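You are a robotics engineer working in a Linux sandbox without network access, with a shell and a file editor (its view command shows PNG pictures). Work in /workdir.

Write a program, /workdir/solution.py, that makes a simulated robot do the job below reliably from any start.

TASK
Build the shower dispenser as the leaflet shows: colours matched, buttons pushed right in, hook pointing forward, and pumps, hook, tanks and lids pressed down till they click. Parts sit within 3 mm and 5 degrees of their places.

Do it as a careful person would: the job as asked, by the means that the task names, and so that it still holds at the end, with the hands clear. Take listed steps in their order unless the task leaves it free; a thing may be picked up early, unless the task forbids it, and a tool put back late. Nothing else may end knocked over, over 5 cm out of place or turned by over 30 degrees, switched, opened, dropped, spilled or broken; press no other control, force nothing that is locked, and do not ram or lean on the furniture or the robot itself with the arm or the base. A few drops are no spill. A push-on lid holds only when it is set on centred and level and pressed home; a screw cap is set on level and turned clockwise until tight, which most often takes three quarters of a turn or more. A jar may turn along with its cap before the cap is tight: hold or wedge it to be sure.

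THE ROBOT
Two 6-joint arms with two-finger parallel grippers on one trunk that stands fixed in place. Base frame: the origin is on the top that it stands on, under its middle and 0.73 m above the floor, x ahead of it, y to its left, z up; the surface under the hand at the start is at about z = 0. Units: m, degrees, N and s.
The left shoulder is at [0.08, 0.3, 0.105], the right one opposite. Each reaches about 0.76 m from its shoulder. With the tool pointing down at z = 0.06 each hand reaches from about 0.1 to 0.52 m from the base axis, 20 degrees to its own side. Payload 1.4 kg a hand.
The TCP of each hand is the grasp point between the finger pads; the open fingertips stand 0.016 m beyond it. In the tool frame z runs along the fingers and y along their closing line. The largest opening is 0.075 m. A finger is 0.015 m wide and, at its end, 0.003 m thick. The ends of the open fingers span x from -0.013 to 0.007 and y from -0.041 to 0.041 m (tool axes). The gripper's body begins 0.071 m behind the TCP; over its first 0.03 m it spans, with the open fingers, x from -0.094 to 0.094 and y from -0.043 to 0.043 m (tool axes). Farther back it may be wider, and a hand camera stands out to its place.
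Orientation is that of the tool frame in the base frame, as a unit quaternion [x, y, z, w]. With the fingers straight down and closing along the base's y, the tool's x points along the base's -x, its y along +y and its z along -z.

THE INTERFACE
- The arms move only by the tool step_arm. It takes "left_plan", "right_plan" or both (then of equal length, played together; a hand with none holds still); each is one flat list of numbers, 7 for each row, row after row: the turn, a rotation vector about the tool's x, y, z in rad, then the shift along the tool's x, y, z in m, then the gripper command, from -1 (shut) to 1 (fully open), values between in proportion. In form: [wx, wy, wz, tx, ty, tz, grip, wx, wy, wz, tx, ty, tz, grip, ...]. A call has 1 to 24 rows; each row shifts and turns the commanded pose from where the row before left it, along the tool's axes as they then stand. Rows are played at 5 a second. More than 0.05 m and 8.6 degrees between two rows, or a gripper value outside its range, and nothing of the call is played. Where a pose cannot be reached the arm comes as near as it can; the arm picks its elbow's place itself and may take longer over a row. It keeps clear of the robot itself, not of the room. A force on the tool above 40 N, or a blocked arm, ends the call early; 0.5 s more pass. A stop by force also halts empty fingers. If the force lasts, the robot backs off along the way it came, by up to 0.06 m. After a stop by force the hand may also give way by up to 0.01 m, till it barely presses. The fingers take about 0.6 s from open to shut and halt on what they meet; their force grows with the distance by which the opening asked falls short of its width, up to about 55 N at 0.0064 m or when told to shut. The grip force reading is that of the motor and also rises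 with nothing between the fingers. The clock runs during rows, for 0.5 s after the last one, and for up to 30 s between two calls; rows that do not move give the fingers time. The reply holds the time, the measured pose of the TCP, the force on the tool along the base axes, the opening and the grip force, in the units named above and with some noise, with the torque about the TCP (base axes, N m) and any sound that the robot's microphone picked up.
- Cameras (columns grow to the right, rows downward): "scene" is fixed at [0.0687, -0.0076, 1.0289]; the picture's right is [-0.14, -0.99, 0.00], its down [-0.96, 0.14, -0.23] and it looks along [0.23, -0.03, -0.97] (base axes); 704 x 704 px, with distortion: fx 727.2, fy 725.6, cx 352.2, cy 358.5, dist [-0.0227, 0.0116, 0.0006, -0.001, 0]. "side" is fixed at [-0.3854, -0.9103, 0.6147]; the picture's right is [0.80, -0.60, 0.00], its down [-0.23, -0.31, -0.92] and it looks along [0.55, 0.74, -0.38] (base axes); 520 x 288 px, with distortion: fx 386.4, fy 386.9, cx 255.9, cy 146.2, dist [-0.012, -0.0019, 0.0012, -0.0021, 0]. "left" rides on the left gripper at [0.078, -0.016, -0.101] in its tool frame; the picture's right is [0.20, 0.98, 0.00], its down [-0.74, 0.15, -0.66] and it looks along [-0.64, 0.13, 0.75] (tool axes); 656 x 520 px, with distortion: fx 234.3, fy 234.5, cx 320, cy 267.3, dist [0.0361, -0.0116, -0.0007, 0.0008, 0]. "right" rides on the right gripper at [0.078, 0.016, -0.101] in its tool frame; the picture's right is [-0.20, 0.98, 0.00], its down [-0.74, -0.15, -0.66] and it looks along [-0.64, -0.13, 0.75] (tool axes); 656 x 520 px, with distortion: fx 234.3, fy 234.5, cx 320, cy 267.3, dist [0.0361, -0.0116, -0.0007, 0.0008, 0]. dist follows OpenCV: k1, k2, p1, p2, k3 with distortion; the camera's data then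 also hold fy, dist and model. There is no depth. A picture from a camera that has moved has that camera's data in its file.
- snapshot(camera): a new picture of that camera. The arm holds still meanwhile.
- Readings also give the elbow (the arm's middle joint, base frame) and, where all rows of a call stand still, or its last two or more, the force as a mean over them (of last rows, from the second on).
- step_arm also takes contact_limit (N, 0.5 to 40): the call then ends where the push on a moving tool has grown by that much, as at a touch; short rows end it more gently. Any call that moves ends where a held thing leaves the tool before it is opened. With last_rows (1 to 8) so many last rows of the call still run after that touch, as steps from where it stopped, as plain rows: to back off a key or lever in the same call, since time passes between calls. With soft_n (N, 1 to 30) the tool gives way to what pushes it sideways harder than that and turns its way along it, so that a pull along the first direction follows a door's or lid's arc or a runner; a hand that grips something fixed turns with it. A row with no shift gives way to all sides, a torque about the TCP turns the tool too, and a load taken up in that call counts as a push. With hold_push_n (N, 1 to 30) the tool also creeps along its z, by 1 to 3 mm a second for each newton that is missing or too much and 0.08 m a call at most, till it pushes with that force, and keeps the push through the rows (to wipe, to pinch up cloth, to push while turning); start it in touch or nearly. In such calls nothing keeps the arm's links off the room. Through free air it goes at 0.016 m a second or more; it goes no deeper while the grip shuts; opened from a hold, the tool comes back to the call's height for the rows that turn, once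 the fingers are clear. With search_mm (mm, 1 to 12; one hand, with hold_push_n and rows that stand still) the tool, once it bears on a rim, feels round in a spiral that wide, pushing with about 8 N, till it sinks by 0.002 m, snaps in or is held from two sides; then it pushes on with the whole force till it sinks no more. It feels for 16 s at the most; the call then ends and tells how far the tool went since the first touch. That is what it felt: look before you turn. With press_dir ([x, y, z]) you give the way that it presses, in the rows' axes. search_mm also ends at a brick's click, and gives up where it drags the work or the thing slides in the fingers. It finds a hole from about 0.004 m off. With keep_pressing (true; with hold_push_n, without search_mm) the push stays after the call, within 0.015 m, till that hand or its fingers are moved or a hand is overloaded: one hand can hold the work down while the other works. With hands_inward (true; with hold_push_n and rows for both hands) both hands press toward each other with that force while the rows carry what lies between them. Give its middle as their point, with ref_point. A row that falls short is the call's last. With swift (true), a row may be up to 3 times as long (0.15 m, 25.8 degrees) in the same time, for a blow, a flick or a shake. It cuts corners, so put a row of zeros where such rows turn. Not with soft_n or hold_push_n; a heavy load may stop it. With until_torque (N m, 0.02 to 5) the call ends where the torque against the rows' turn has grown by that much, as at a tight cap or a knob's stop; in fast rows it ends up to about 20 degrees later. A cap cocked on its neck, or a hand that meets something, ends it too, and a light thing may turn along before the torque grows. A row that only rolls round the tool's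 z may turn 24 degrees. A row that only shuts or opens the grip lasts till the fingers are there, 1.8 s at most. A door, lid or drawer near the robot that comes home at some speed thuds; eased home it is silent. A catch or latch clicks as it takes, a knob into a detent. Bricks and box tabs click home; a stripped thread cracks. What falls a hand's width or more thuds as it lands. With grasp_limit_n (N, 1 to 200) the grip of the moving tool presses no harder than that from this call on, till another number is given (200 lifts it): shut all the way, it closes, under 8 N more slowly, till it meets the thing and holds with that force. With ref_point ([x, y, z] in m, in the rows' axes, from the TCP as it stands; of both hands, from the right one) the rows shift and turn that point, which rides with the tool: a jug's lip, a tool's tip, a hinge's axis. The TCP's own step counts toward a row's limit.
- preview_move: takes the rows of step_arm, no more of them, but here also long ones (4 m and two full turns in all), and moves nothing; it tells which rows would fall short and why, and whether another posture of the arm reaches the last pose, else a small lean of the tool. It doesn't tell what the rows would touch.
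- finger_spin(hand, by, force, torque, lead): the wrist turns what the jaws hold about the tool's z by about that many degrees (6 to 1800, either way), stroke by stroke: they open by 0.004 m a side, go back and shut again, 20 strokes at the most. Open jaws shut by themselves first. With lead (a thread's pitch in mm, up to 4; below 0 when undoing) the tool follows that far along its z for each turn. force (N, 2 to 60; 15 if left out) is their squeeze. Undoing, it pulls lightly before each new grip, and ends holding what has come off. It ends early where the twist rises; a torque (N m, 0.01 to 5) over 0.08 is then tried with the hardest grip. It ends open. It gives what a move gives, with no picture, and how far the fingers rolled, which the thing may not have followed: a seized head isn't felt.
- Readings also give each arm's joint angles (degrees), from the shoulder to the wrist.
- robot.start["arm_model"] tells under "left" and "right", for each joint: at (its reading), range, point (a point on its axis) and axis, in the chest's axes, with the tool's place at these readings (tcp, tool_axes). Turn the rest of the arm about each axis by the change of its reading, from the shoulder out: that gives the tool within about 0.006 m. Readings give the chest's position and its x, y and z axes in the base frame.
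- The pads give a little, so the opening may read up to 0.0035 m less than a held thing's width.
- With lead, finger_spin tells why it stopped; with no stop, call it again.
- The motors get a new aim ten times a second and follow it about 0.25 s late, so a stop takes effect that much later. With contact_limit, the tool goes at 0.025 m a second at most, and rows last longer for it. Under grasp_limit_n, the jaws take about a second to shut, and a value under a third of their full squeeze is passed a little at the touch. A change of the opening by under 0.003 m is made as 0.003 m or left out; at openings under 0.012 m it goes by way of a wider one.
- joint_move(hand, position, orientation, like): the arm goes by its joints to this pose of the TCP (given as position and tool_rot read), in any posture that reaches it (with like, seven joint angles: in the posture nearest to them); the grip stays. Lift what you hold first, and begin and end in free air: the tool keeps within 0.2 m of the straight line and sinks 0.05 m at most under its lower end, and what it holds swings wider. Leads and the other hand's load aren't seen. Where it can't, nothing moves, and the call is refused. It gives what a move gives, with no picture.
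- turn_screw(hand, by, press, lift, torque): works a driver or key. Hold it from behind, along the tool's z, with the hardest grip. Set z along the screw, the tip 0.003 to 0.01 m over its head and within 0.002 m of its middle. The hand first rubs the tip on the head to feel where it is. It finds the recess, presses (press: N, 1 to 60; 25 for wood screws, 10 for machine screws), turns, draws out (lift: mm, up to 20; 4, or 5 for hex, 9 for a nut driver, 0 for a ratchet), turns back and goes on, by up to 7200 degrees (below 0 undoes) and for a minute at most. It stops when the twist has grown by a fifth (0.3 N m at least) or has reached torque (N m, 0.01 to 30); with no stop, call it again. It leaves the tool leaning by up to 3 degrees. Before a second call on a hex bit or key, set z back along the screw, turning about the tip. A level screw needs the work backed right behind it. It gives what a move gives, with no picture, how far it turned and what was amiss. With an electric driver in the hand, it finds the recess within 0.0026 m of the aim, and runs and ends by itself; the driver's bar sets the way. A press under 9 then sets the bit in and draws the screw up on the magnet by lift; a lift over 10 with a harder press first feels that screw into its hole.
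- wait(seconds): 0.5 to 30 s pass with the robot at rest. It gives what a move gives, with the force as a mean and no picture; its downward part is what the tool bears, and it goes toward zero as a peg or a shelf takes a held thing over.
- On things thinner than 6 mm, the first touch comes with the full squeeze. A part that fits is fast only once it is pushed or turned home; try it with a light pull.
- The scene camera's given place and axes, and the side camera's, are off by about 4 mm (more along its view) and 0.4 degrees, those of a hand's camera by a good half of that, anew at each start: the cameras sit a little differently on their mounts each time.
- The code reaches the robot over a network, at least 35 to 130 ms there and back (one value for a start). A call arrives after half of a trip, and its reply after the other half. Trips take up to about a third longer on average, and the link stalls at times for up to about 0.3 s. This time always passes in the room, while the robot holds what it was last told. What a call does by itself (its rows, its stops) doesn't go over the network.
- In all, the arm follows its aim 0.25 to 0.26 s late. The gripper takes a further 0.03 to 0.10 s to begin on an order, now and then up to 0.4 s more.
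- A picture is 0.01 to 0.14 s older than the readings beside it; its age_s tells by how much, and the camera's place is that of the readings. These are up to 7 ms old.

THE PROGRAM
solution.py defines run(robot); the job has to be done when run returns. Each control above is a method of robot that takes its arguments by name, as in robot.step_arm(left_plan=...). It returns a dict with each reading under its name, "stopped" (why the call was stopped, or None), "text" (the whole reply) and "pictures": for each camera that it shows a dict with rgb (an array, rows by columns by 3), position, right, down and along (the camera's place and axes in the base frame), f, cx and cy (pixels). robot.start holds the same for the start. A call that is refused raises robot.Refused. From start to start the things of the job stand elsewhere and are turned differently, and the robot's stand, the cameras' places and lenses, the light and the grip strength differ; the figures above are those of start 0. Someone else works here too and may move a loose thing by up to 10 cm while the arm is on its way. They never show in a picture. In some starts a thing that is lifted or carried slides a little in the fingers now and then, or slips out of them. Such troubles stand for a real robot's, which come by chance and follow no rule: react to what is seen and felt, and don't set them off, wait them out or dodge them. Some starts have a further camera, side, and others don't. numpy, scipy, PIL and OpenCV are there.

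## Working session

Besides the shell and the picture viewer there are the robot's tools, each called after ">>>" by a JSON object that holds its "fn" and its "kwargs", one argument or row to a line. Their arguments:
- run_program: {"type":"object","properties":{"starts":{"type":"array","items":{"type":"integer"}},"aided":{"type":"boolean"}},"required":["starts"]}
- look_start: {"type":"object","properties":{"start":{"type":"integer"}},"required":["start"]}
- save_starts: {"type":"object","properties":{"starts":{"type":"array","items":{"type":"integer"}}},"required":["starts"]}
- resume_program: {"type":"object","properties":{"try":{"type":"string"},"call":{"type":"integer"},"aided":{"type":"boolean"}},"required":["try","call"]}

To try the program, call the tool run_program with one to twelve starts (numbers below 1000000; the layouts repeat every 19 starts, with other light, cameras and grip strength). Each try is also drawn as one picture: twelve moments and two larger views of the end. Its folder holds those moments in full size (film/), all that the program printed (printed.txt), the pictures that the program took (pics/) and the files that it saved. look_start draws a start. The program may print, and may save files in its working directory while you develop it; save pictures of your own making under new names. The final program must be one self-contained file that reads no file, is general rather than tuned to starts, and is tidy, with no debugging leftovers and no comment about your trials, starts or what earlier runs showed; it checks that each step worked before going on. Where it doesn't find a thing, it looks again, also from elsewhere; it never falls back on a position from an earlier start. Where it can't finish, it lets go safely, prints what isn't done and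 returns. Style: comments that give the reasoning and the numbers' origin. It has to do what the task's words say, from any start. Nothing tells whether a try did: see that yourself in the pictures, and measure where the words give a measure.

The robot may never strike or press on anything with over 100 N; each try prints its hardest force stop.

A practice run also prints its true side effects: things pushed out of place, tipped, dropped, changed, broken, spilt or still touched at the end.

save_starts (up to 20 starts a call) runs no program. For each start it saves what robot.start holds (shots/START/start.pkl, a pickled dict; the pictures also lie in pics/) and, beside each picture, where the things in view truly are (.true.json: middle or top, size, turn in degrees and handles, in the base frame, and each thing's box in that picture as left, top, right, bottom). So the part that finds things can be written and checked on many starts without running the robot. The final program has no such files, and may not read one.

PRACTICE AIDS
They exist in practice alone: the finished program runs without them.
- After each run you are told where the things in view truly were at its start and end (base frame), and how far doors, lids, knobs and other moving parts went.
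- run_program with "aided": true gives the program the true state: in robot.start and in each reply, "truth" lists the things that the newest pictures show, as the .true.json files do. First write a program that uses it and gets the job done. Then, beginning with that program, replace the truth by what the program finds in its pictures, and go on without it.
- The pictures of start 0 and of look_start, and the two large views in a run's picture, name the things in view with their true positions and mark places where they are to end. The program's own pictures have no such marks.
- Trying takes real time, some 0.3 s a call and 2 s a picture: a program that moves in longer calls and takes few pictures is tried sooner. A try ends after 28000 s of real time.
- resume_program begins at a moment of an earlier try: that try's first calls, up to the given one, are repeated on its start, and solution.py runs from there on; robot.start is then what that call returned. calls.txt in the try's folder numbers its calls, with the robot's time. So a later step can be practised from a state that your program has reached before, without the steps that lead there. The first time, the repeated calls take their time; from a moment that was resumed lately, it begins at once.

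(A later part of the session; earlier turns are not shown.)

```bash
cd /workdir; cat src/a_geometry.py src/b_shapes.py src/d_space.py
```

```text
import contextlib
import itertools
from dataclasses import dataclass

import cv2
import numpy as np
from scipy.sparse.csgraph import dijkstra
from scipy.spatial import ConvexHull
from scipy.spatial.transform import Rotation

MM, DEG = 0.001, np.pi / 180
X, Y, Z = np.eye(3)


# --------------------------------------------------------------------------
# Rigid motions. Poses are 4 x 4 matrices; all of these also take stacks.
# --------------------------------------------------------------------------

def rigid(turn=np.eye(3), place=np.zeros(3)):
    turn, place = np.asarray(turn, float), np.asarray(place, float)
    pose = np.zeros(np.broadcast_shapes(turn.shape[:-2], place.shape[:-1]) + (4, 4))
    pose[..., :3, :3], pose[..., :3, 3], pose[..., 3, 3] = turn, place, 1
    return pose


def shift(by):
    return rigid(place=by)


def spin(vector):
    """The pose that turns by a rotation vector."""
    vector = np.asarray(vector, float)
    turn = Rotation.from_rotvec(vector.reshape(-1, 3)).as_matrix()
    return rigid(turn.reshape(vector.shape[:-1] + (3, 3)))


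def about(axis, radians):
    return spin(np.multiply.outer(radians, axis))


def inverse(pose):
    turn = np.swapaxes(pose[..., :3, :3], -1, -2)
    return rigid(turn, -(turn @ pose[..., :3, 3:])[..., 0])


def twist(six):
    """The pose of a rotation vector and a shift, given as six numbers."""
    six = np.asarray(six, float)
    return shift(six[..., 3:]) @ spin(six[..., :3])


def untwist(pose):
    vector = Rotation.from_matrix(pose[..., :3, :3].reshape(-1, 3, 3)).as_rotvec()
    return np.concatenate([vector.reshape(pose.shape[:-2] + (3,)), pose[..., :3, 3]], -1)


def carry(pose, points):
    """Points (n x 3) of a frame, as seen from outside it."""
    return points @ np.swapaxes(pose[..., :3, :3], -1, -2) + pose[..., None, :3, 3]


def length(vectors):
    return np.linalg.norm(vectors, axis=-1)


def unit(vectors):
    vectors = np.asarray(vectors, float)
    return vectors / (length(vectors)[..., None] + 1e-12)


def across(vector, axis):
    """The length of a vector's part at right angles to an axis."""
    return length(np.cross(vector, axis))


def between(a, b):
    """The angle between two unit vectors."""
    return np.arccos(np.clip((a * b).sum(-1), -1, 1))


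def apart(a, b):
    """The distance and the angle between two poses."""
    step = untwist(inverse(a) @ b)
    return length(step[..., 3:]), length(step[..., :3])


def spread(degrees, millimetres):
    """Standard deviations of a pose, from one or three numbers of each kind."""
    return np.r_[np.broadcast_to(degrees, 3) * DEG, np.broadcast_to(millimetres, 3) * MM]


# --------------------------------------------------------------------------
# The arms. Joints: base yaw, shoulder, elbow, wrist pitch, wrist tilt, roll,
# signed alike for both arms. The lengths are those of robot.start["arm_model"].
# --------------------------------------------------------------------------

SIDE = {"left": 1, "right": -1}
SHOULDER_OUT, UPPER_ARM, FOREARM, WRIST = 0.020, 0.264, 0.2522, 0.074
FOREARM_BEND = 13.76 * DEG
TOOL = np.array([0.044, 0, 0.1663])  # the TCP, from where the tilt and roll axes cross
# The base could swing farther, but there is no work behind the robot.
# The elbow and the tilt also keep off the angles at which the arm loses a freedom.
LOWEST = np.array([-125, -88, 32, -88, -78, -118]) * DEG
HIGHEST = np.array([125, 118, 175, 88, 78, 118]) * DEG
FULL_GAP = 0.075
STIFFNESS = np.array([80, 80, 80, 10, 10, 10])  # N m per radian: the force read against the lag
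MOST_LEAD = 10 * DEG                            # with a larger lag the arm counts as blocked


def links(base, q):
    """The frames of the upper arm, forearm, wrist and tool at joint angles q."""
    q = np.asarray(q, float)
    upper = (shift(base) @ about(Z, q[..., 0]) @ shift(SHOULDER_OUT * X)
             @ about(Y, q[..., 1]))
    fore = upper @ shift(UPPER_ARM * Z) @ about(Y, q[..., 2] - FOREARM_BEND)
    wrist = fore @ shift(FOREARM * Z) @ about(Y, q[..., 3] + FOREARM_BEND)
    tool = wrist @ shift(WRIST * Z) @ about(X, q[..., 4]) @ about(Z, q[..., 5]) @ shift(TOOL)
    return upper, fore, wrist, tool


def forward(base, q):
    return links(base, q)[3]


def solve(base, pose):
    """Joint angles, elbow up, for tool poses; NaN where the arm is too short."""
    turn = pose[..., :3, :3]
    crossing = pose[..., :3, 3] - turn @ TOOL - base
    yaw = np.arctan2(crossing[..., 1], crossing[..., 0])
    cos, sin = np.cos(yaw)[..., None], np.sin(yaw)[..., None]
    outward = cos * turn[..., 0, :] + sin * turn[..., 1, :]
    sideways = cos * turn[..., 1, :] - sin * turn[..., 0, :]
    pitch = (np.arctan2(outward[..., 2], turn[..., 2, 2]) + np.pi / 2) % (2 * np.pi) - np.pi / 2
    tilt = -np.arcsin(np.clip(sideways[..., 2], -1, 1))
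    roll = np.arctan2(sideways[..., 0], sideways[..., 1])
    out = length(crossing[..., :2]) - SHOULDER_OUT - WRIST * np.sin(pitch)
    up = crossing[..., 2] - WRIST * np.cos(pitch)
    bend = (out ** 2 + up ** 2 - UPPER_ARM ** 2 - FOREARM ** 2) / (2 * UPPER_ARM * FOREARM)
    bend = np.arccos(np.where(abs(bend) <= 1, bend, np.nan))
    shoulder = np.arctan2(out, up) - np.arctan2(FOREARM * np.sin(bend),
                                                UPPER_ARM + FOREARM * np.cos(bend))
    elbow = bend + FOREARM_BEND
    return np.stack([yaw, shoulder, elbow, pitch - shoulder - elbow, tilt, roll], -1)


def jacobian(q):
    """The tool's twist, in its own axes, for a small turn of each joint."""
    return untwist(inverse(forward(X, q)) @ forward(X, q + 1e-5 * np.eye(6))).T / 1e-5


def leads(q, point, force):
    """How far each joint's aim must lead for a point of the tool to push with a force."""
    moved = carry(forward(X, q[..., None, :] + 1e-5 * np.eye(7, 6)), point[..., None, None, :])[..., 0, :]
    return (moved[..., :6, :] - moved[..., 6:, :]) @ force / 1e-5 / STIFFNESS


def limit_gap(q):
    """The angle left to the nearest limit; below zero if out of reach."""
    q = np.asarray(q, float)
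    lean = np.sin(np.cumsum(q[..., 1:4], -1) - [0, FOREARM_BEND, 0])
    out = SHOULDER_OUT + lean @ [UPPER_ARM, FOREARM, WRIST]
    # With the wrist over the base's axis, the base's angle is undefined: stay 6 cm in front.
    gap = np.minimum(np.minimum(q - LOWEST, HIGHEST - q).min(-1), (out - 0.06) / 0.3)
    return np.nan_to_num(gap, nan=-1)


# --------------------------------------------------------------------------
# Shapes of the kit, as edges to look for. Sizes are in mm, measured from
# close-ups. In every part's frame z is up and -x the front when it is built in.
# --------------------------------------------------------------------------

COLOURS = ("blue", "pink", "green")
LOOKS = COLOURS + ("light", "dark", "grey", "black", "brown", "yellow", "barrel", "nozzle", "crease")


class Shape:
    """Sample points on edges, each with the look of its inner side, and convex solids."""

    def __init__(self, spacing, chrome=False):
        self.spacing, self.chrome = spacing, chrome
        self.rows, self.solids, self.corners = [], [], np.zeros((0, 3))

    def edge(self, a, b, look, face, inward=None, hidden=(0, 0, 0)):
        """Seen while `face` is turned to the camera and `hidden` is not."""
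        a, b = np.asarray(a, float), np.asarray(b, float)
        along, count = unit(b - a), max(1, round(length(b - a) / self.spacing))
        inward = np.cross(face, along) if inward is None else inward
        for share in (np.arange(count) + 0.5) / count:
            self.rows.append([*(a + share * (b - a)) * MM, *along, *unit(inward), *face, *hidden,
                              LOOKS.index(look)])

    def patch(self, outline, look):
        """A flat mark; its outline runs anticlockwise as seen from outside."""
        face = unit(np.cross(outline[1] - outline[0], outline[2] - outline[1]))
        for a, b in zip(outline, np.roll(outline, -1, 0)):
            self.edge(a, b, look, face)

    def solid(self, points, look=None, where=lambda middle: True):
        """A convex solid: it hides what is behind it, and shows its silhouette."""
        hull = ConvexHull(points)
        self.solids.append(np.unique(hull.equations.round(6), axis=0) * [1, 1, 1, MM])
        self.corners = np.vstack([self.corners, points[hull.vertices] * MM])
        for corners, plane, beside in zip(hull.simplices, hull.equations, hull.neighbors):
            for k, other in enumerate(hull.equations[beside, :3]):
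                a, b = points[np.delete(corners, k)]
                if look and plane[:3] @ other < 0.9999 and where((a + b) / 2):
                    self.edge(a, b, look, plane[:3], -plane[:3] - other, other)

    def finish(self):
        table = np.array(self.rows).reshape(-1, 16)
        self.points, self.along, self.inward, self.face, self.hidden = np.hsplit(table[:, :15], 5)
        self.look = table[:, 15].astype(int)
        return self

    def joined(self, members):
        """This shape with others at their poses. Of those, only dark and coloured edges are plain enough."""
        whole = Shape(0)
        whole.rows, whole.solids = list(self.rows), list(self.solids)
        for shape, pose in members:
            ways = [way @ pose[:3, :3].T for way in (shape.along, shape.inward, shape.face, shape.hidden)]
            rows = np.hstack([carry(pose, shape.points), *ways, shape.look[:, None]])
            whole.rows += [row for row, look in zip(rows, shape.look) if LOOKS[look] in COLOURS + ("dark",)]
            whole.solids += [planes @ inverse(pose) for planes in shape.solids]
        return whole.finish()


def ring(radius, z, sides=24):
    angle = np.arange(sides) * 2 * np.pi / sides
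    return np.c_[radius * np.cos(angle), radius * np.sin(angle), np.full(sides, z)]


def rounded(half, radius, z):
    """A square with round corners."""
    angle = np.array([0, 30, 60, 90]) * DEG
    return np.array([[(half - radius) * sx + radius * np.cos(a + k * np.pi / 2),
                      (half - radius) * sy + radius * np.sin(a + k * np.pi / 2), z]
                     for k, (sx, sy) in enumerate([(1, 1), (-1, 1), (-1, -1), (1, -1)])
                     for a in angle])


def oblong(middle, u, v):
    return np.array([middle - u - v, middle + u - v, middle + u + v, middle - u + v])


def block(low, high):
    return np.array(list(itertools.product(*zip(low, high))), float)


def rod(a, b, radius):
    along = unit(np.subtract(b, a))
    circle = ring(radius, 0, 12) @ np.array([Y, np.cross(along, Y), along])
    return np.vstack([circle + a, circle + b])


def pump_shape():
    shape = Shape(3)
    shape.solid(np.vstack([ring(10.3, -23), ring(11.8, -21), ring(11.8, 6.3)]), "barrel")
    shape.solid(np.vstack([ring(9, 6.3), ring(9, 19.3), ring(6.1, 23)]), "nozzle")
    shape.patch(ring(9, 6.3, 18), "light")   # the nozzle's foot
    shape.patch(ring(3.75, 23, 16), "dark")  # its bore
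    return shape.finish()


def button_shape(colour):
    shape = Shape(3)
    half = np.array([19.0, 18.0, 11.0])
    shape.solid(np.vstack([block(cut - half, half - cut) for cut in 1.2 * (1 - np.eye(3))]), colour)
    for a, b in itertools.combinations([X, Y, Z, -X, -Y, -Z], 2):
        if a @ b == 0:
            middle, along = (a + b) * (half - 0.55), np.cross(a, b) * (half - 3)
            shape.edge(middle - along, middle + along, "crease", a - b / 9, b - a, a / 9 - b)
    return shape.finish()


def lid_shape(colour):
    shape = Shape(3)
    shape.solid(np.vstack([rounded(27, 7.5, -3), rounded(27, 7.5, 7), rounded(24.5, 5, 9)]), colour)
    shape.solid(np.vstack([rounded(21, 4, -9), rounded(23, 4, -3)]))
    return shape.finish()


def tank_shape(colour):
    """Clear walls, with a band round the foot and a label on every side."""
    shape = Shape(4)
    band = (-43.5, -25.5)
    shape.solid(np.vstack([rounded(27, 7, -47.5), rounded(27, 7, 47.5)]), "grey",
                where=lambda middle: not band[0] < middle[2] < band[1])
    for out in (X, Y, -X, -Y):
        side = np.cross(Z, out)
        shape.patch(oblong(27.3 * out + 4.5 * Z, 18.9 * side, 22.5 * Z), colour)
        for z, inward in zip(band, (Z, -Z)):
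            middle = 27.2 * out + z * Z
            shape.edge(middle - 20 * side, middle + 20 * side, colour, out, inward)
    return shape.finish()


def hook_shape():
    """A block and its wire."""
    shape, half = Shape(2.5, chrome=True), np.array([12, 8, 22])
    shape.solid(block(-half, half))
    for out in (X, Y, Z, -X, -Y, -Z):
        side = np.roll(out, 1)
        shape.patch(oblong(out * half, side * (half - 0.2), np.cross(out, side) * (half - 0.2)), "grey")
    for ends in ([[-12, 0, 12], [-30, 0, 12]], [[-30, 0, 12], [-34, 0, 24]]):  # its bright core only
        shape.solid(rod(*ends, 2.6), "grey", where=lambda middle: length(middle - np.mean(ends, 0)) < 3)
    return shape.finish()


# The body's frame lies on the table under the middle of its outline.
BOARD_TOP, DECK, FRONT, PLATE_TOP = 12, 62, -40.5, 102
BAY = {"blue": 77, "pink": 13, "green": -51}  # y of each colour's column
HOLE_X, SLOT, WINDOW_Z = 7.5, np.array([4.5, -97.5, DECK]), 38


def body_shape():
    shape = Shape(4)
    for colour, y in BAY.items():
        shape.patch(oblong(np.array([-29.5, y, DECK]), 7 * X, 28 * Y), colour)
        shape.patch(ring(12.5, DECK) + [HOLE_X, y, 0], "dark")
        shape.patch(oblong(np.array([FRONT, y, WINDOW_Z]), -18.5 * Y, 11.5 * Z), "dark")
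        shape.patch(oblong(np.array([FRONT, y, 55.8]), -28 * Y, 4.4 * Z), colour)
    shape.patch(oblong(SLOT, 12.5 * X, 8.5 * Y), "dark")
    shape.edge([-40.6, 106, DECK], [-40.6, -106, DECK], "light", Z)
    shape.edge([-36, -111.1, DECK], [36, -111.1, DECK], "light", Z)
    shape.edge([34, 111.1, DECK], [-36, 111.1, DECK], "light", Z)
    shape.edge([40.6, -106, DECK], [40.6, -86, DECK], "light", Z)
    shape.edge([40.5, -85, 101.6], [40.5, 107, 101.6], "grey", Z)
    shape.solid(block([FRONT, -111, BOARD_TOP], [40.5, 111, DECK]))
    shape.solid(block([36.5, -85, DECK], [40.5, 107, 101.6]))
    # The board's outline, far out, steadies the tilt of a view.
    shape.spacing = 12
    shape.patch(block([-133.4, -345.3, 0], [142.3, 371.2, 11.4])[[1, 5, 7, 3]], "brown")
    return shape.finish()


def leaflet_shape():
    """The card in its own frame: it stands on the y axis and faces -x."""
    shape = Shape(10)
    shape.patch(oblong(152 * Z, -210 * Y, 151 * Z), "grey")
    shape.solid(block([0, -210, 0], [3, 210, 304]))
    shape.spacing = 4
    for colour, y in zip(COLOURS, (-122, -148, -174)):  # the lids in the plan view
        shape.patch(oblong(np.array([0, y, 69]), -11 * Y, 12 * Z), colour)
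    return shape.finish()


def finger_shape(gap):
    """Both fingers in the tool frame, as their own camera sees them."""
    shape = Shape(2)
    to_camera = unit([0.6, 0, -0.8])
    for side in (1, -1):
        def at(x, y, z):
            return np.array([x, side * (y + gap / MM / 2), z])
        shape.edge(at(5.7, 3.1, 15), at(5.8, 7.5, -11), "dark", to_camera, -side * Y)
        shape.edge(at(5.8, 7.5, -11), at(6, 21.6, -45), "dark", to_camera, -side * Y)
        for _ in range(3):
            shape.edge(at(5.7, 0.6, 16.2), at(5.7, 2.2, 16.2), "dark", to_camera, -Z)
        shape.edge(at(-9, -0.15, 12), at(-38, 1.05, -21), "dark", to_camera, side * Y)
        for corners in ([(5.7, 0, 16.2), (5.7, 3, 16.2), (-6, 0, 16.2), (-6, 3, 16.2),
                         (6, 0, -11), (6, 7.5, -11), (-29, 0, -11), (-29, 7.5, -11)],
                        [(6, 0, -11), (6, 7.5, -11), (-29, 0, -11), (-29, 7.5, -11),
                         (7, 2, -68), (7, 30, -62), (-75, 2, -62), (-75, 30, -62)]):
            shape.solid(np.array([at(*corner) for corner in corners]))
    shape.solid(block([-95, -70, -110], [10, 70, -64]))
    return shape.finish()


# --------------------------------------------------------------------------
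# Room to move: the arm is a set of balls, and everything else a set of boxes.
# --------------------------------------------------------------------------

def hand_balls():
    """Rows of x, y, z, radius in the tool frame, and which finger carries each ball."""
    rows = []
    # A finger is a wedge. Along its slanting back edge the balls lie close together,
    # or a box's edge would pass between them.
    for k, z in enumerate((14.5, 11, 7, 3, -2, -6, -11, -16, -22, -35, -52)):
        radius = np.interp(z, (-52, -11, 14.5), (25, 7.5, 3.3)) / 2
        back = np.interp(z, (-52, -22, 14.5), (-60, -38, -7))
        rows += [(x, side * radius, z, radius, side) for side in (1, -1)
                 for x in np.linspace(back + radius, 6 - radius, 1 if k in (1, 3, 5, 7) else 3)]
    # The rest is padded by 4 mm or more, as the pose is less sure far from the TCP.
    rows += [(x, y, -80, 21, 0) for x in (-78, -52, -27, -3) for y in (-26, 0, 26)]  # palm
    rows += [(-44, 0, z, 38, 0) for z in (-115, -145, -175)]                         # roll motor
    rows += [(x, 0, -118, 22, 0) for x in (15, 45)]                                  # camera's stalk
    rows = np.array(rows)
    return rows[:, :4] * MM, rows[:, 4]


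HAND_BALLS, FINGER_OF_BALL = hand_balls()
FORE_BALLS = np.array([(0, 0, z, 0.045) for z in (0.1, 0.15, 0.2, 0.25)])
WRIST_BALLS = np.array([(x, 0, WRIST, 0.04) for x in (-0.045, 0, 0.045)])
CAMERA_RADIUS = 26 * MM
NO_LOAD = np.zeros((0, 4))
LEVER = np.array([0.4, 0.4, 0.35, 0.25, 0.2, 0.1])  # about how far a radian moves the hand


def hand_points(gap):
    return HAND_BALLS[:, :3] + np.multiply.outer(np.multiply.outer(gap / 2, FINGER_OF_BALL), Y)


def box(low, high, frame=np.eye(4)):
    """A box, as its middle's pose and half sizes, from two corners in mm."""
    low, high = np.multiply(low, MM), np.multiply(high, MM)
    return frame @ shift((low + high) / 2), (high - low) / 2


def box_gaps(points, radii, boxes):
    """The least gap between sets of balls (... x n x 3) and each box: ... x boxes."""
    flat = np.ascontiguousarray(points.reshape(-1, 3).T, np.float32)
    back = inverse(np.array([pose for pose, _ in boxes])).astype(np.float32)
    gaps = []
    for frame, (_, half) in zip(back, boxes):
        out = abs(frame[:3, :3] @ flat + frame[:3, 3:]) - half[:, None].astype(np.float32)
        gap = np.sqrt((np.maximum(out, 0) ** 2).sum(0)) + np.minimum(out.max(0), 0)
        gaps.append((gap.reshape(points.shape[:-1]) - radii).min(-1))
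    return np.stack(gaps, -1)


def arm_balls(base, q, gap, load=NO_LOAD):
    """Middles and radii of the balls of a hand, its load, its wrist and its forearm."""
    _, fore, wrist, tool = links(base, q)
    groups = [(tool, hand_points(gap)), (tool, load[:, :3]), (wrist, WRIST_BALLS[:, :3]),
              (fore, FORE_BALLS[:, :3])]
    return (np.concatenate([carry(frame, middles) for frame, middles in groups], -2),
            np.concatenate([HAND_BALLS, load, WRIST_BALLS, FORE_BALLS])[:, 3])


def route(start, goal, room, rng):
    """Joint waypoints from start to goal, or None: a roadmap whose edges are tried lazily.

    room(q) gives the gap to each obstacle.
    """
    def far(a, b):
        return length((a - b) * LEVER)

    ends = np.array([start, goal])
    at_ends, least = room(ends), min(limit_gap(ends).min(), 0)
    at_ends = np.minimum(at_ends, np.maximum(at_ends.min(1, keepdims=True), 10 * MM)) - 2 * MM

    def free(q):
        # 25 mm cover the sag and the corners that the lagging arm cuts. The ends may
        # have less, and from there the room must grow.
        need = (at_ends + 0.12 * far(q[:, None], ends)[..., None]).min(1)
        return (room(q) >= np.minimum(need, 25 * MM)).all(1) & (limit_gap(q) >= least)

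    if free(np.linspace(start, goal, int(far(start, goal) / 0.012) + 2)).all():
        return ends
    share = np.clip(rng.uniform(-0.3, 1.3, (500, 1)), 0, 1)
    noise = rng.normal([0, -0.6, -0.3, 0.3, 0, 0], 0.6, (500, 6)) * rng.uniform(0.1, 0.9, (500, 1))
    nodes = np.clip(start + share * (goal - start) + noise, LOWEST + 3 * DEG, HIGHEST - 3 * DEG)
    nodes = np.vstack([ends, nodes[free(nodes)][:120]])
    cost, tried = far(nodes[:, None], nodes) + 0.03, set()
    for _ in range(600):
        before = dijkstra(cost, indices=0, return_predecessors=True)[1]
        chain = [1]
        while chain[0] > 0:
            chain.insert(0, before[chain[0]])
        if chain[0] < 0:
            break
        for a, b in sorted(set(zip(chain, chain[1:])) - tried):
            tried.add((a, b))
            if not free(np.linspace(nodes[a], nodes[b], int(cost[a, b] / 0.012))).all():
                cost[a, b] = cost[b, a] = np.inf
                break
        else:
            return nodes[chain]
    return None
```

```bash
cd /workdir; cat src/e_kit.py src/f_bench.py
```

```text
# --------------------------------------------------------------------------
# The kit: how each kind of part can lie, can be held, and goes in.
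# --------------------------------------------------------------------------

PAD = 10 * MM  # the spot of the pads that is put on a part, along the tool's z
UPRIGHT, ON_BACK, UPSIDE_DOWN = about(Y, np.array([0, 90, 180]) * DEG)
ON_LEFT, ON_RIGHT = about(X, np.array([-90, 90]) * DEG)
FLIPS = spin(np.pi * np.array([0 * X, X, Y, Z]))  # the turns after which a box fills the same room


class Kind:
    """Lengths are given in mm, and turns in degrees.

    boxes:  corners of the boxes that the part fills, its main one first
    twins:  the turns that leave it the same
    rests:  how it can lie, each with the turn about z after which that repeats
    usual:  how many of these, from the first, it is usually found in
    grips:  closing axis, point between the pads, and a cost for being less good
    seat:   its middle when home, in the body's frame, with y counted from its column
    way:    the direction in which it goes in
    travel: how far it goes in
    entries: the ways to put it in, the best first: how much of its travel it goes in
            the fingers, and the points by which it comes, counted back from the mouth
    stays:  how far it must be in to stay when it is let go
    slack:  how far beside its seat the play and the chamfers still guide it in
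    """

    def __init__(self, name, shape, boxes, twins, rests, usual, grips,
                 seat, way, travel, entries, stays, slack):
        self.name, self.shape, self.twins, self.rests, self.usual = name, shape, twins, rests, usual
        self.boxes = [box(*corners) for corners in boxes]
        self.half, self.way = self.boxes[0][1], way
        self.seat, self.travel = np.multiply(seat, MM), travel * MM
        self.stays, self.slack = stays * MM, slack * MM
        self.entries = [(depth * MM, np.multiply(lead, MM)) for depth, lead in entries]
        self.nose = way * (abs(way) @ self.half)  # the middle of the end that goes in first
        self.balls = np.vstack([self.fill(*one) for one in self.boxes])
        holds, known = [], np.zeros((0, 4, 4))
        for axis, point, cost in grips:
            facing = rigid(np.array([np.cross(axis, np.roll(axis, 1)), axis, np.roll(axis, 1)]).T)
            width = 2 * self.half @ abs(axis)
            for angle in np.arange(0, 360, 10) * DEG:
                grasp = shift(np.multiply(point, MM)) @ facing @ about(Y, angle) @ shift(-PAD * Z)
                gaps = box_gaps(carry(grasp, hand_points(width + 2 * MM)), HAND_BALLS[:, 3], self.boxes)
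                if gaps.min() > 0.5 * MM and (abs(known - grasp).max((1, 2)) > 1e-4).all():
                    holds.append((grasp, width, cost))
                    known = np.vstack([known, twins @ grasp])
        self.grasps, self.widths, self.costs = (np.array(column) for column in zip(*holds))

    @staticmethod
    def fill(pose, half):
        """Balls that fill a box."""
        count = np.ceil(half / (14 * MM))
        middles = np.array(list(itertools.product(*((2 * np.arange(n) + 1) / n - 1 for n in count))))
        return np.c_[carry(pose, middles * half), np.full(len(middles), 0.85 * length(half / count))]

    def lying(self, rest, period, step):
        """It rests this way at the origin, turned in steps."""
        height = self.half @ abs(rest[2, :3])
        return shift(height * Z) @ about(Z, np.arange(0, period, step) * DEG) @ rest


def turns(count):
    return about(Z, np.arange(count) * 2 * np.pi / count)


PUMP = Kind("pump", lambda _: pump_shape(), [([-12, -12, -23], [12, 12, 23])], turns(24),
            rests=[(ON_BACK, 360), (UPRIGHT, 1)], usual=2,
            grips=[(X, (0, 0, 0), 0), (Z, (0, 0, 0), 0.5), (-Z, (0, 0, 0), 0.5)],
            seat=(HOLE_X, 0, 55), way=-Z, travel=30, entries=[(10, [(0, 0, 25)])], stays=5, slack=2)
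BUTTON = Kind("button", button_shape, [([-19, -18, -11], [19, 18, 11])], FLIPS,
              rests=[(UPRIGHT, 180), (ON_BACK, 180), (ON_LEFT, 180)], usual=1,
              grips=[(Y, (-12, 0, 0), 0), (Y, (-14, 0, 5), 0.6), (Y, (-16, 0, 8), 1.5),
                     (X, (0, 0, 0), 0), (Z, (0, 0, 0), 0.1)],
              seat=(-37.5, 0, WINDOW_Z - 0.4), way=X, travel=22, stays=11.5, slack=1.7,
              entries=[(depth, [(-back, 0, 0), (-back, 0, 25)]) for depth, back in ((19, 17), (16, 10), (14, 9))])
HOOK = Kind("hook", lambda _: hook_shape(),
            [([-12, -8, -22], [12, 8, 22]), ([-33, -3, 9], [-12, 3, 15]), ([-37, -3, 9], [-28, 3, 25])],
            turns(1), rests=[(ON_LEFT, 360), (ON_RIGHT, 360), (UPRIGHT, 360), (ON_BACK, 360)], usual=3,
            grips=[(way * axis, point, cost) for way in (1, -1) for axis, point, cost in
                   ((Y, (0, 0, 8), 0), (X, (0, 3, -3), 0.1), (X, (0, -3, -3), 0.1), (Z, (2, 0, 0), 0.2))],
            seat=(SLOT[0], SLOT[1], 60), way=-Z, travel=24, entries=[(8, [(0, 0, 25)])], stays=4, slack=1.5)
TANK = Kind("tank", tank_shape, [([-27, -27, -47.5], [27, 27, 47.5])], turns(4),
            rests=[(ON_BACK, 360), (UPRIGHT, 90), (UPSIDE_DOWN, 90)], usual=2,
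            grips=[(X, (0, 0, z), cost) for z, cost in ((-28, 0.2), (-8, 0.05), (12, 0), (32, 0.05))],
            seat=(HOLE_X, 0, DECK + 47.5), way=-Z, travel=16, stays=8, slack=4,
            entries=[(16, [(-12, 0, 8), (-65, 0, 12)])])
LID = Kind("lid", lid_shape, [([-27, -27, -9], [27, 27, 9])], turns(4),
           rests=[(UPRIGHT, 90)], usual=1,
           grips=[(X, (0, 0, 6), 0)],
           seat=(HOLE_X, 0, DECK + 98), way=-Z, travel=6, entries=[(4, [(0, 0, 22)])], stays=2, slack=2.3)
STEPS = (PUMP, BUTTON, HOOK, TANK, LID)  # the leaflet's order; its step 1 stands in the jig


class Part:
    def __init__(self, kind, colour=None):
        self.kind, self.colour, self.shape = kind, colour, kind.shape(colour)
        self.name = f"{colour} {kind.name}" if colour else kind.name
        self.pose = None     # None while it is held or not found
        self.seat = None     # the seat that it has been put into
        self.home = self.held = False
        self.bias = 0        # how much better a button must look turned by 90 degrees to be believed so
        self.attempts = self.presses = 0

    def arrive(self):
        self.home, self.pose = True, self.seat

    def boxes(self):
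        return [(self.pose @ pose, half) for pose, half in self.kind.boxes]

    def corners(self):
        return carry(self.pose, self.shape.corners)


# --------------------------------------------------------------------------
# The bench: where everything is, as far as the pictures have shown it.
# --------------------------------------------------------------------------

BODY, LEAFLET = body_shape(), leaflet_shape()
LEAFLET_LEAN = about(Y, 30 * DEG)
BOARD = ([-136, -347, 0], [144, 373, BOARD_TOP])
# The scene camera's pole, which leans back from its foot, and the arms' feet and columns.
POLE = [box([-50, -50, 0], [50, 50, 45]), box([-40, -40, 0], [40, 40, 110]),
        box([-30, -30, 0], [30, 30, 700], shift(0.08 * Z) @ about(Y, -25 * DEG))]
STANDS = [box([x0, 300 * side - wide, 0], [x1, 300 * side + wide, z]) for side in (1, -1)
          for x0, x1, wide, z in ((18, 102, 112, 52), (22, 98, 38, 100))]
LEVEL = spread([0.3, 0.3, 4], [3, 3, 0.3])  # how unsure a part is that lies flat,
TIPPED = spread([7, 7, 4], [3, 3, 4])       # and one that may lean on something
FOUND = 0.42                                # true fits score 0.5 to 0.9, false ones under 0.35
FAINT = 0.28                                # enough, in glare or blur, where a part is expected


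def box_corners(pose, half):
    return carry(pose, block(-half, half))


class Bench:
    def __init__(self):
        self.body, self.leaflet, self.clutter = None, None, []
        self.ghosts = []  # kinds and places that a close look has shown to be empty
        self.parts = [Part(PUMP) for _ in COLOURS] + [Part(HOOK)] + [
            Part(kind, colour) for kind in (BUTTON, TANK, LID) for colour in COLOURS]

    # ----- What is where

    def of(self, kind):
        return [part for part in self.parts if part.kind is kind]

    def others(self, *without):
        return [part for part in self.parts if part.pose is not None and part not in without]

    def ground(self):
        return [box([-500, -900, -50], [900, 900, 0]), box(*BOARD, self.body)]

    def fixtures(self):
        body = [([FRONT, -111, 0], [40.5, 111, DECK]), ([36.5, -85, 0], [40.5, 107, PLATE_TOP]),
                ([-52, 88, 0], [53, 122, 20]), ([-52, -122, 0], [53, -88, 20])]  # the last two: its jig
        if self.leaflet is None:  # then all that is behind the board is kept clear
            leaflet = box([0, -400, 0], [150, 400, 304], self.body @ shift(0.16 * X) @ LEAFLET_LEAN)
        else:
            leaflet = box([0, -210, 0], [150, 210, 304], self.leaflet)
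        return [box(*corners, self.body) for corners in body] + [leaflet] + POLE + STANDS + self.clutter

    def obstacles(self, *without):
        """Every box, the table and the board first."""
        return self.ground() + self.fixtures() + [one for part in self.others(*without)
                                                  for one in part.boxes()]

    def solids(self, *without):
        """What may hide a part."""
        return placed(BODY, self.body) + [one for part in self.others(*without)
                                          for one in placed(part.shape, part.pose)]

    def height(self, points):
        """Of the ground under these points."""
        local = carry(inverse(self.body), np.atleast_2d(points))[:, :2] / MM
        return ((local > BOARD[0][:2]) & (local < BOARD[1][:2])).all(1) * BOARD_TOP * MM

    def seats(self, part):
        """The free places where this part belongs."""
        columns = [BAY[part.colour]] if part.colour else BAY.values() if part.kind is PUMP else [0]
        seats = [self.body @ shift(part.kind.seat + y * MM * Y) for y in columns]
        taken = [other.seat for other in self.parts if other.seat is not None and other is not part]
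        return [seat for seat in seats if not any(np.allclose(seat, one) for one in taken)]

    def uppermost(self):
        """The parts in seats that no other one sits on."""
        seated = [part for part in self.parts if part.seat is not None]
        steps = [[other.seat[:3, 3] - part.seat[:3, 3] for other in seated] for part in seated]
        return [part for part, row in zip(seated, steps) if not any(z > MM > np.hypot(x, y) for x, y, z in row)]

    # ----- Finding things

    def find_body(self, view):
        """Its pink stripe is tried on every pink patch of about that size."""
        stripe, fits = np.array([-29.5, BAY["pink"], DECK]) * MM, []
        for points, area in view.blobs("pink", stripe[2], np.ones(view.size[::-1], np.uint8)):
            if 200 < area / MM ** 2 < 1200:
                poses = shift(points.mean(0)) @ turns(120) @ shift(-stripe)
                fits += [fit([view], BODY, pose, spread([0.1, 0.1, 2], [4, 4, 3]))
                         for pose in sweep(view, BODY, poses, (6 * MM, 6 * MM))[:1]]
        best = max(fits, key=lambda one: one.score, default=None)
        if best is not None and best.score > FOUND:
            heading = np.arctan2(best.pose[1, 0], best.pose[0, 0])
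            self.body = shift(best.pose[:3, 3] * [1, 1, 0]) @ about(Z, heading)
        return self.body is not None

    def locate(self, view, sigma, frame):
        """Correct a view's pose by the body and the parts that are home in it."""
        home = [part for part in self.parts if part.home]
        shape = BODY.joined((part.shape, inverse(self.body) @ part.pose) for part in home)
        rest = [one for part in self.others(*home) for one in placed(part.shape, part.pose)]
        return fit([view], shape, self.body, sigma, frame, rest)

    def find_surroundings(self, view):
        """The leaflet, somewhere behind the board, and the cloth beside it."""
        poses = self.body @ shift(0.18 * X) @ about(Z, np.arange(-24, 25, 2) * DEG) @ LEAFLET_LEAN
        fits = [fit([view], LEAFLET, pose, spread([0.1, 0.5, 1.5], [5, 5, 0.3]), solids=self.solids())
                for pose in sweep(view, LEAFLET, poses, (0.06, 0.18), self.solids())[:2]]
        best = max(fits, key=lambda one: one.score, default=None)
        if best is not None and best.score > 0.3:
            self.leaflet = best.pose
        for points, area in view.blobs("yellow", 0.025, self.work_area(view)):
            if area > 0.06 ** 2:
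                middle, size, angle = cv2.minAreaRect(points[:, :2].astype(np.float32))
                # Its ragged, soft fringe may be brushed; the heap is up to 7 cm high.
                self.clutter.append((shift([*middle, 0.03]) @ about(Z, angle * DEG),
                                     np.r_[np.multiply(size, 0.4), 0.03]))

    def work_area(self, view):
        middle = self.body[1, 3]
        return view.outline(block([0.03, middle - 0.62, 0], [0.68, middle + 0.62, 0.001]))

    def unexplained(self, view):
        """The pixels of the work area that no known thing covers."""
        known = [box_corners(*one) for one in self.fixtures()[:2] + STANDS]
        known += [part.corners() for part in self.others()]
        if self.leaflet is not None:
            known.append(carry(self.leaflet, LEAFLET.corners))
        covered = np.max([view.outline(corners) for corners in known], 0)
        return self.work_area(view) & (1 - cv2.dilate(covered, np.ones((3, 3), np.uint8)))

    def lay(self, view, part, pose):
        """Move a pose along the line of sight until the part just touches the ground."""
        ray = pose[:3, 3] - view.pose[:3, 3]
        points = carry(pose, np.vstack([part.shape.points, part.shape.corners]))
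        return shift(ray * (self.height(points) - points[:, 2]).max() / min(ray[2], -0.03)) @ pose

    def level(self, view, part, guess):
        """The pose nearest to a guess in which a part lies flat, along the line of sight."""
        kind = part.kind
        ups = np.array([rest[2, :3] @ twin[:3, :3].T for rest, _ in kind.rests for twin in kind.twins])
        up = guess[:3, :3] @ ups[(ups @ guess[2, :3]).argmax()]
        righting = spin(unit(np.cross(up, Z)) * np.arccos(min(up[2], 1)))
        flat = shift(guess[:3, 3]) @ righting @ rigid(guess[:3, :3])
        ray, lowest = flat[:3, 3] - view.pose[:3, 3], carry(flat, part.shape.corners)[:, 2].min()
        # It lies on the ground under its middle, unless it would then reach well into the board.
        for ground in (self.height(flat[:3, 3])[0], BOARD_TOP * MM):
            pose = shift(ray * (ground - lowest) / min(ray[2], -0.03)) @ flat
            if self.height(carry(pose, 0.75 * part.shape.corners)).max() <= ground:
                break
        return pose

    def over_edge(self, part, pose):
        """The way off the board, if a part lies across its edge or within 6 mm outside it."""
        beyond = (carry(inverse(self.body) @ pose, part.shape.corners)[:, None, :2] / MM
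                  - np.array(BOARD)[:, :2]) * [[-1], [1]]
        if beyond.max() > 0 and beyond.max((1, 2)).min() < 6:
            return self.body[:3, :3] @ [-X, -Y, X, Y][beyond.max(0).argmax()]

    def may_lean(self, part, pose):
        balls = part.kind.balls
        touching = box_gaps(carry(pose, balls[:, :3]), balls[:, 3], self.obstacles(part)[2:]).min() < 0
        return touching or self.over_edge(part, pose) is not None

    def refit(self, view, part, guess):
        """Fit a loose part near a guess: lying flat, unless leaning explains it better."""
        solids, level = self.solids(part), self.level(view, part, guess)
        flat = fit([view], part.shape, level, LEVEL, solids=solids)
        if part.kind in (PUMP, HOOK, TANK):  # most of their edges fit just as well the wrong way round
            support = [view.support(part.shape, flat.pose @ flip, solids) for flip in FLIPS]
            if max(support) > support[0] + 4:
                flip = FLIPS[np.argmax(support)]
                guess, level = guess @ flip, flat.pose @ flip
                flat = fit([view], part.shape, level, LEVEL, solids=solids)
        if not self.may_lean(part, flat.pose):
            return flat
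        starts, outward = [guess], self.over_edge(part, flat.pose)
        if outward is not None:
            tilts = about(np.cross(Z, outward), np.array([10, 20, 30]) * DEG)
            starts += [self.lay(view, part, shift(flat.pose[:3, 3]) @ tilt @ rigid(flat.pose[:3, :3]))
                       for tilt in tilts]
        rough = (fit([view], part.shape, start, TIPPED, solids=solids) for start in starts)
        tipped = max((fit([view], part.shape, self.lay(view, part, one.pose), spread(2, [1.5, 1.5, 0.7]), solids=solids)
                      for one in rough), key=lambda one: one.merit)
        # A part across the board's edge is as likely to lean as not, and one that leant will still do so.
        lead = -0.03 if apart(level, guess)[1] > 6 * DEG else 0.12 if outward is None else 0.03
        return tipped if tipped.score > flat.score + lead else flat

    def mistrust(self, part, pose):
        """What is taken off a fit's score where such a part has been sought in vain."""
        return 0.15 * sum(name == part.kind.name and length(place - pose[:3, 3]) < 0.02
                          for name, place in self.ghosts)

    def in_seat(self, view, part, seat):
        """The best fit of a part anywhere along its way into a seat."""
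        kind, out = part.kind, -seat[:3, :3] @ part.kind.way
        if kind is HOOK:  # chrome on the white deck has no look of its own
            view.blind = np.ones_like(view.blind)
        sigma, solids = spread(1.5, 0.6 + 3 * abs(kind.way)), self.solids(part)
        return max((fit([view], part.shape, shift(out * proud) @ seat, sigma, solids=solids)
                    for proud in np.arange(0, kind.travel, 5 * MM)), key=lambda one: one.merit)

    def candidates(self, view, part, allowed):
        """Fits of a part to the unexplained patches of its colour, likeliest first."""
        kind, solids, fits = part.kind, self.solids(part), []
        look = part.colour or ("black" if kind is PUMP else "grey")
        face = np.prod(np.sort(2 * kind.half)[1:])
        # Pale wood is nearly grey, so patches of the hook must be grey beyond doubt.
        for points, area in view.blobs(look, BOARD_TOP * MM + kind.half.min(), allowed,
                                       0.75 if kind is HOOK else 0.5):
            if not 0.08 < area / face < 6:
                continue
            span = np.minimum(np.ptp(points[:, :2], axis=0) / 3 + kind.half.max() / 2, 0.055)
            under = self.height(points.mean(0))[0]
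            for number, (rest, period) in enumerate(kind.rests):
                poses = kind.lying(rest, period, 10)
                spot = view.at_height(view.project(points.mean(0)), under + poses[0, 2, 3])[0]
                for pose in sweep(view, part.shape, shift([*spot[:2], under]) @ poses, span, solids)[:2]:
                    found = fit([view], part.shape, pose, LEVEL, solids=solids)
                    found.score -= 0.05 * (number >= kind.usual) + self.mistrust(part, found.pose)
                    fits.append(found)
        return sorted(fits, key=lambda one: -one.merit)

    def find_parts(self, view):
        """Look for the parts that have no place. Large ones go first and hide their pixels."""
        tried = {}
        for part in sorted(self.parts, key=lambda part: -part.kind.half.prod()):
            if part.pose is not None or part.held:
                continue
            allowed = self.unexplained(view)
            if part.name not in tried:
                tried[part.name] = self.candidates(view, part, allowed)
            fits = [one for one in tried[part.name] if one.count > 12
                    and sample(allowed, view.project(one.pose[None, None, :3, 3])).all()]
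            fits = [self.refit(view, part, one.pose) for one in fits[:3] if one.merit >= 0.7 * fits[0].merit]
            best = max(fits, key=lambda one: one.merit, default=None)
            if best is not None and best.score - self.mistrust(part, best.pose) > FOUND and best.merit > 8:
                part.pose = best.pose
            part.debug = [round(one.score, 2) for one in fits]

    def review(self, view, close):
        """Check the loose parts in plain sight. Returns those that are nowhere in this view."""
        doubtful = []
        for part in [part for part in self.others() if part.seat is None]:
            sight = view.sees(carry(part.pose, part.shape.points), self.solids(part)).mean()
            if sight < 0.6 or close and length(part.pose[:3, 3] - view.pose[:3, 3]) > 0.28:
                continue
            found = self.refit(view, part, part.pose)
            if close and part.kind is BUTTON:  # only from close by can its 38 mm be told from its 36 mm
                turned = self.refit(view, part, part.pose @ turns(4)[1])
                if turned.score > found.score + part.bias:
                    found = turned
                part.bias = max(part.bias, 0.08)
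            part.debug = found.score
            if found.score > FAINT and (close or apart(found.pose, part.pose)[0] > 5 * MM):
                part.pose = found.pose
            if found.score < FOUND:
                doubtful.append((part, part.pose, found.score))
                part.pose = None
        self.find_parts(view)
        doubtful = [(part, pose, score) for part, pose, score in doubtful if part.pose is None]
        for part, pose, _ in doubtful:
            part.pose = pose
        return [part for part, _, score in doubtful if score <= FAINT]
```

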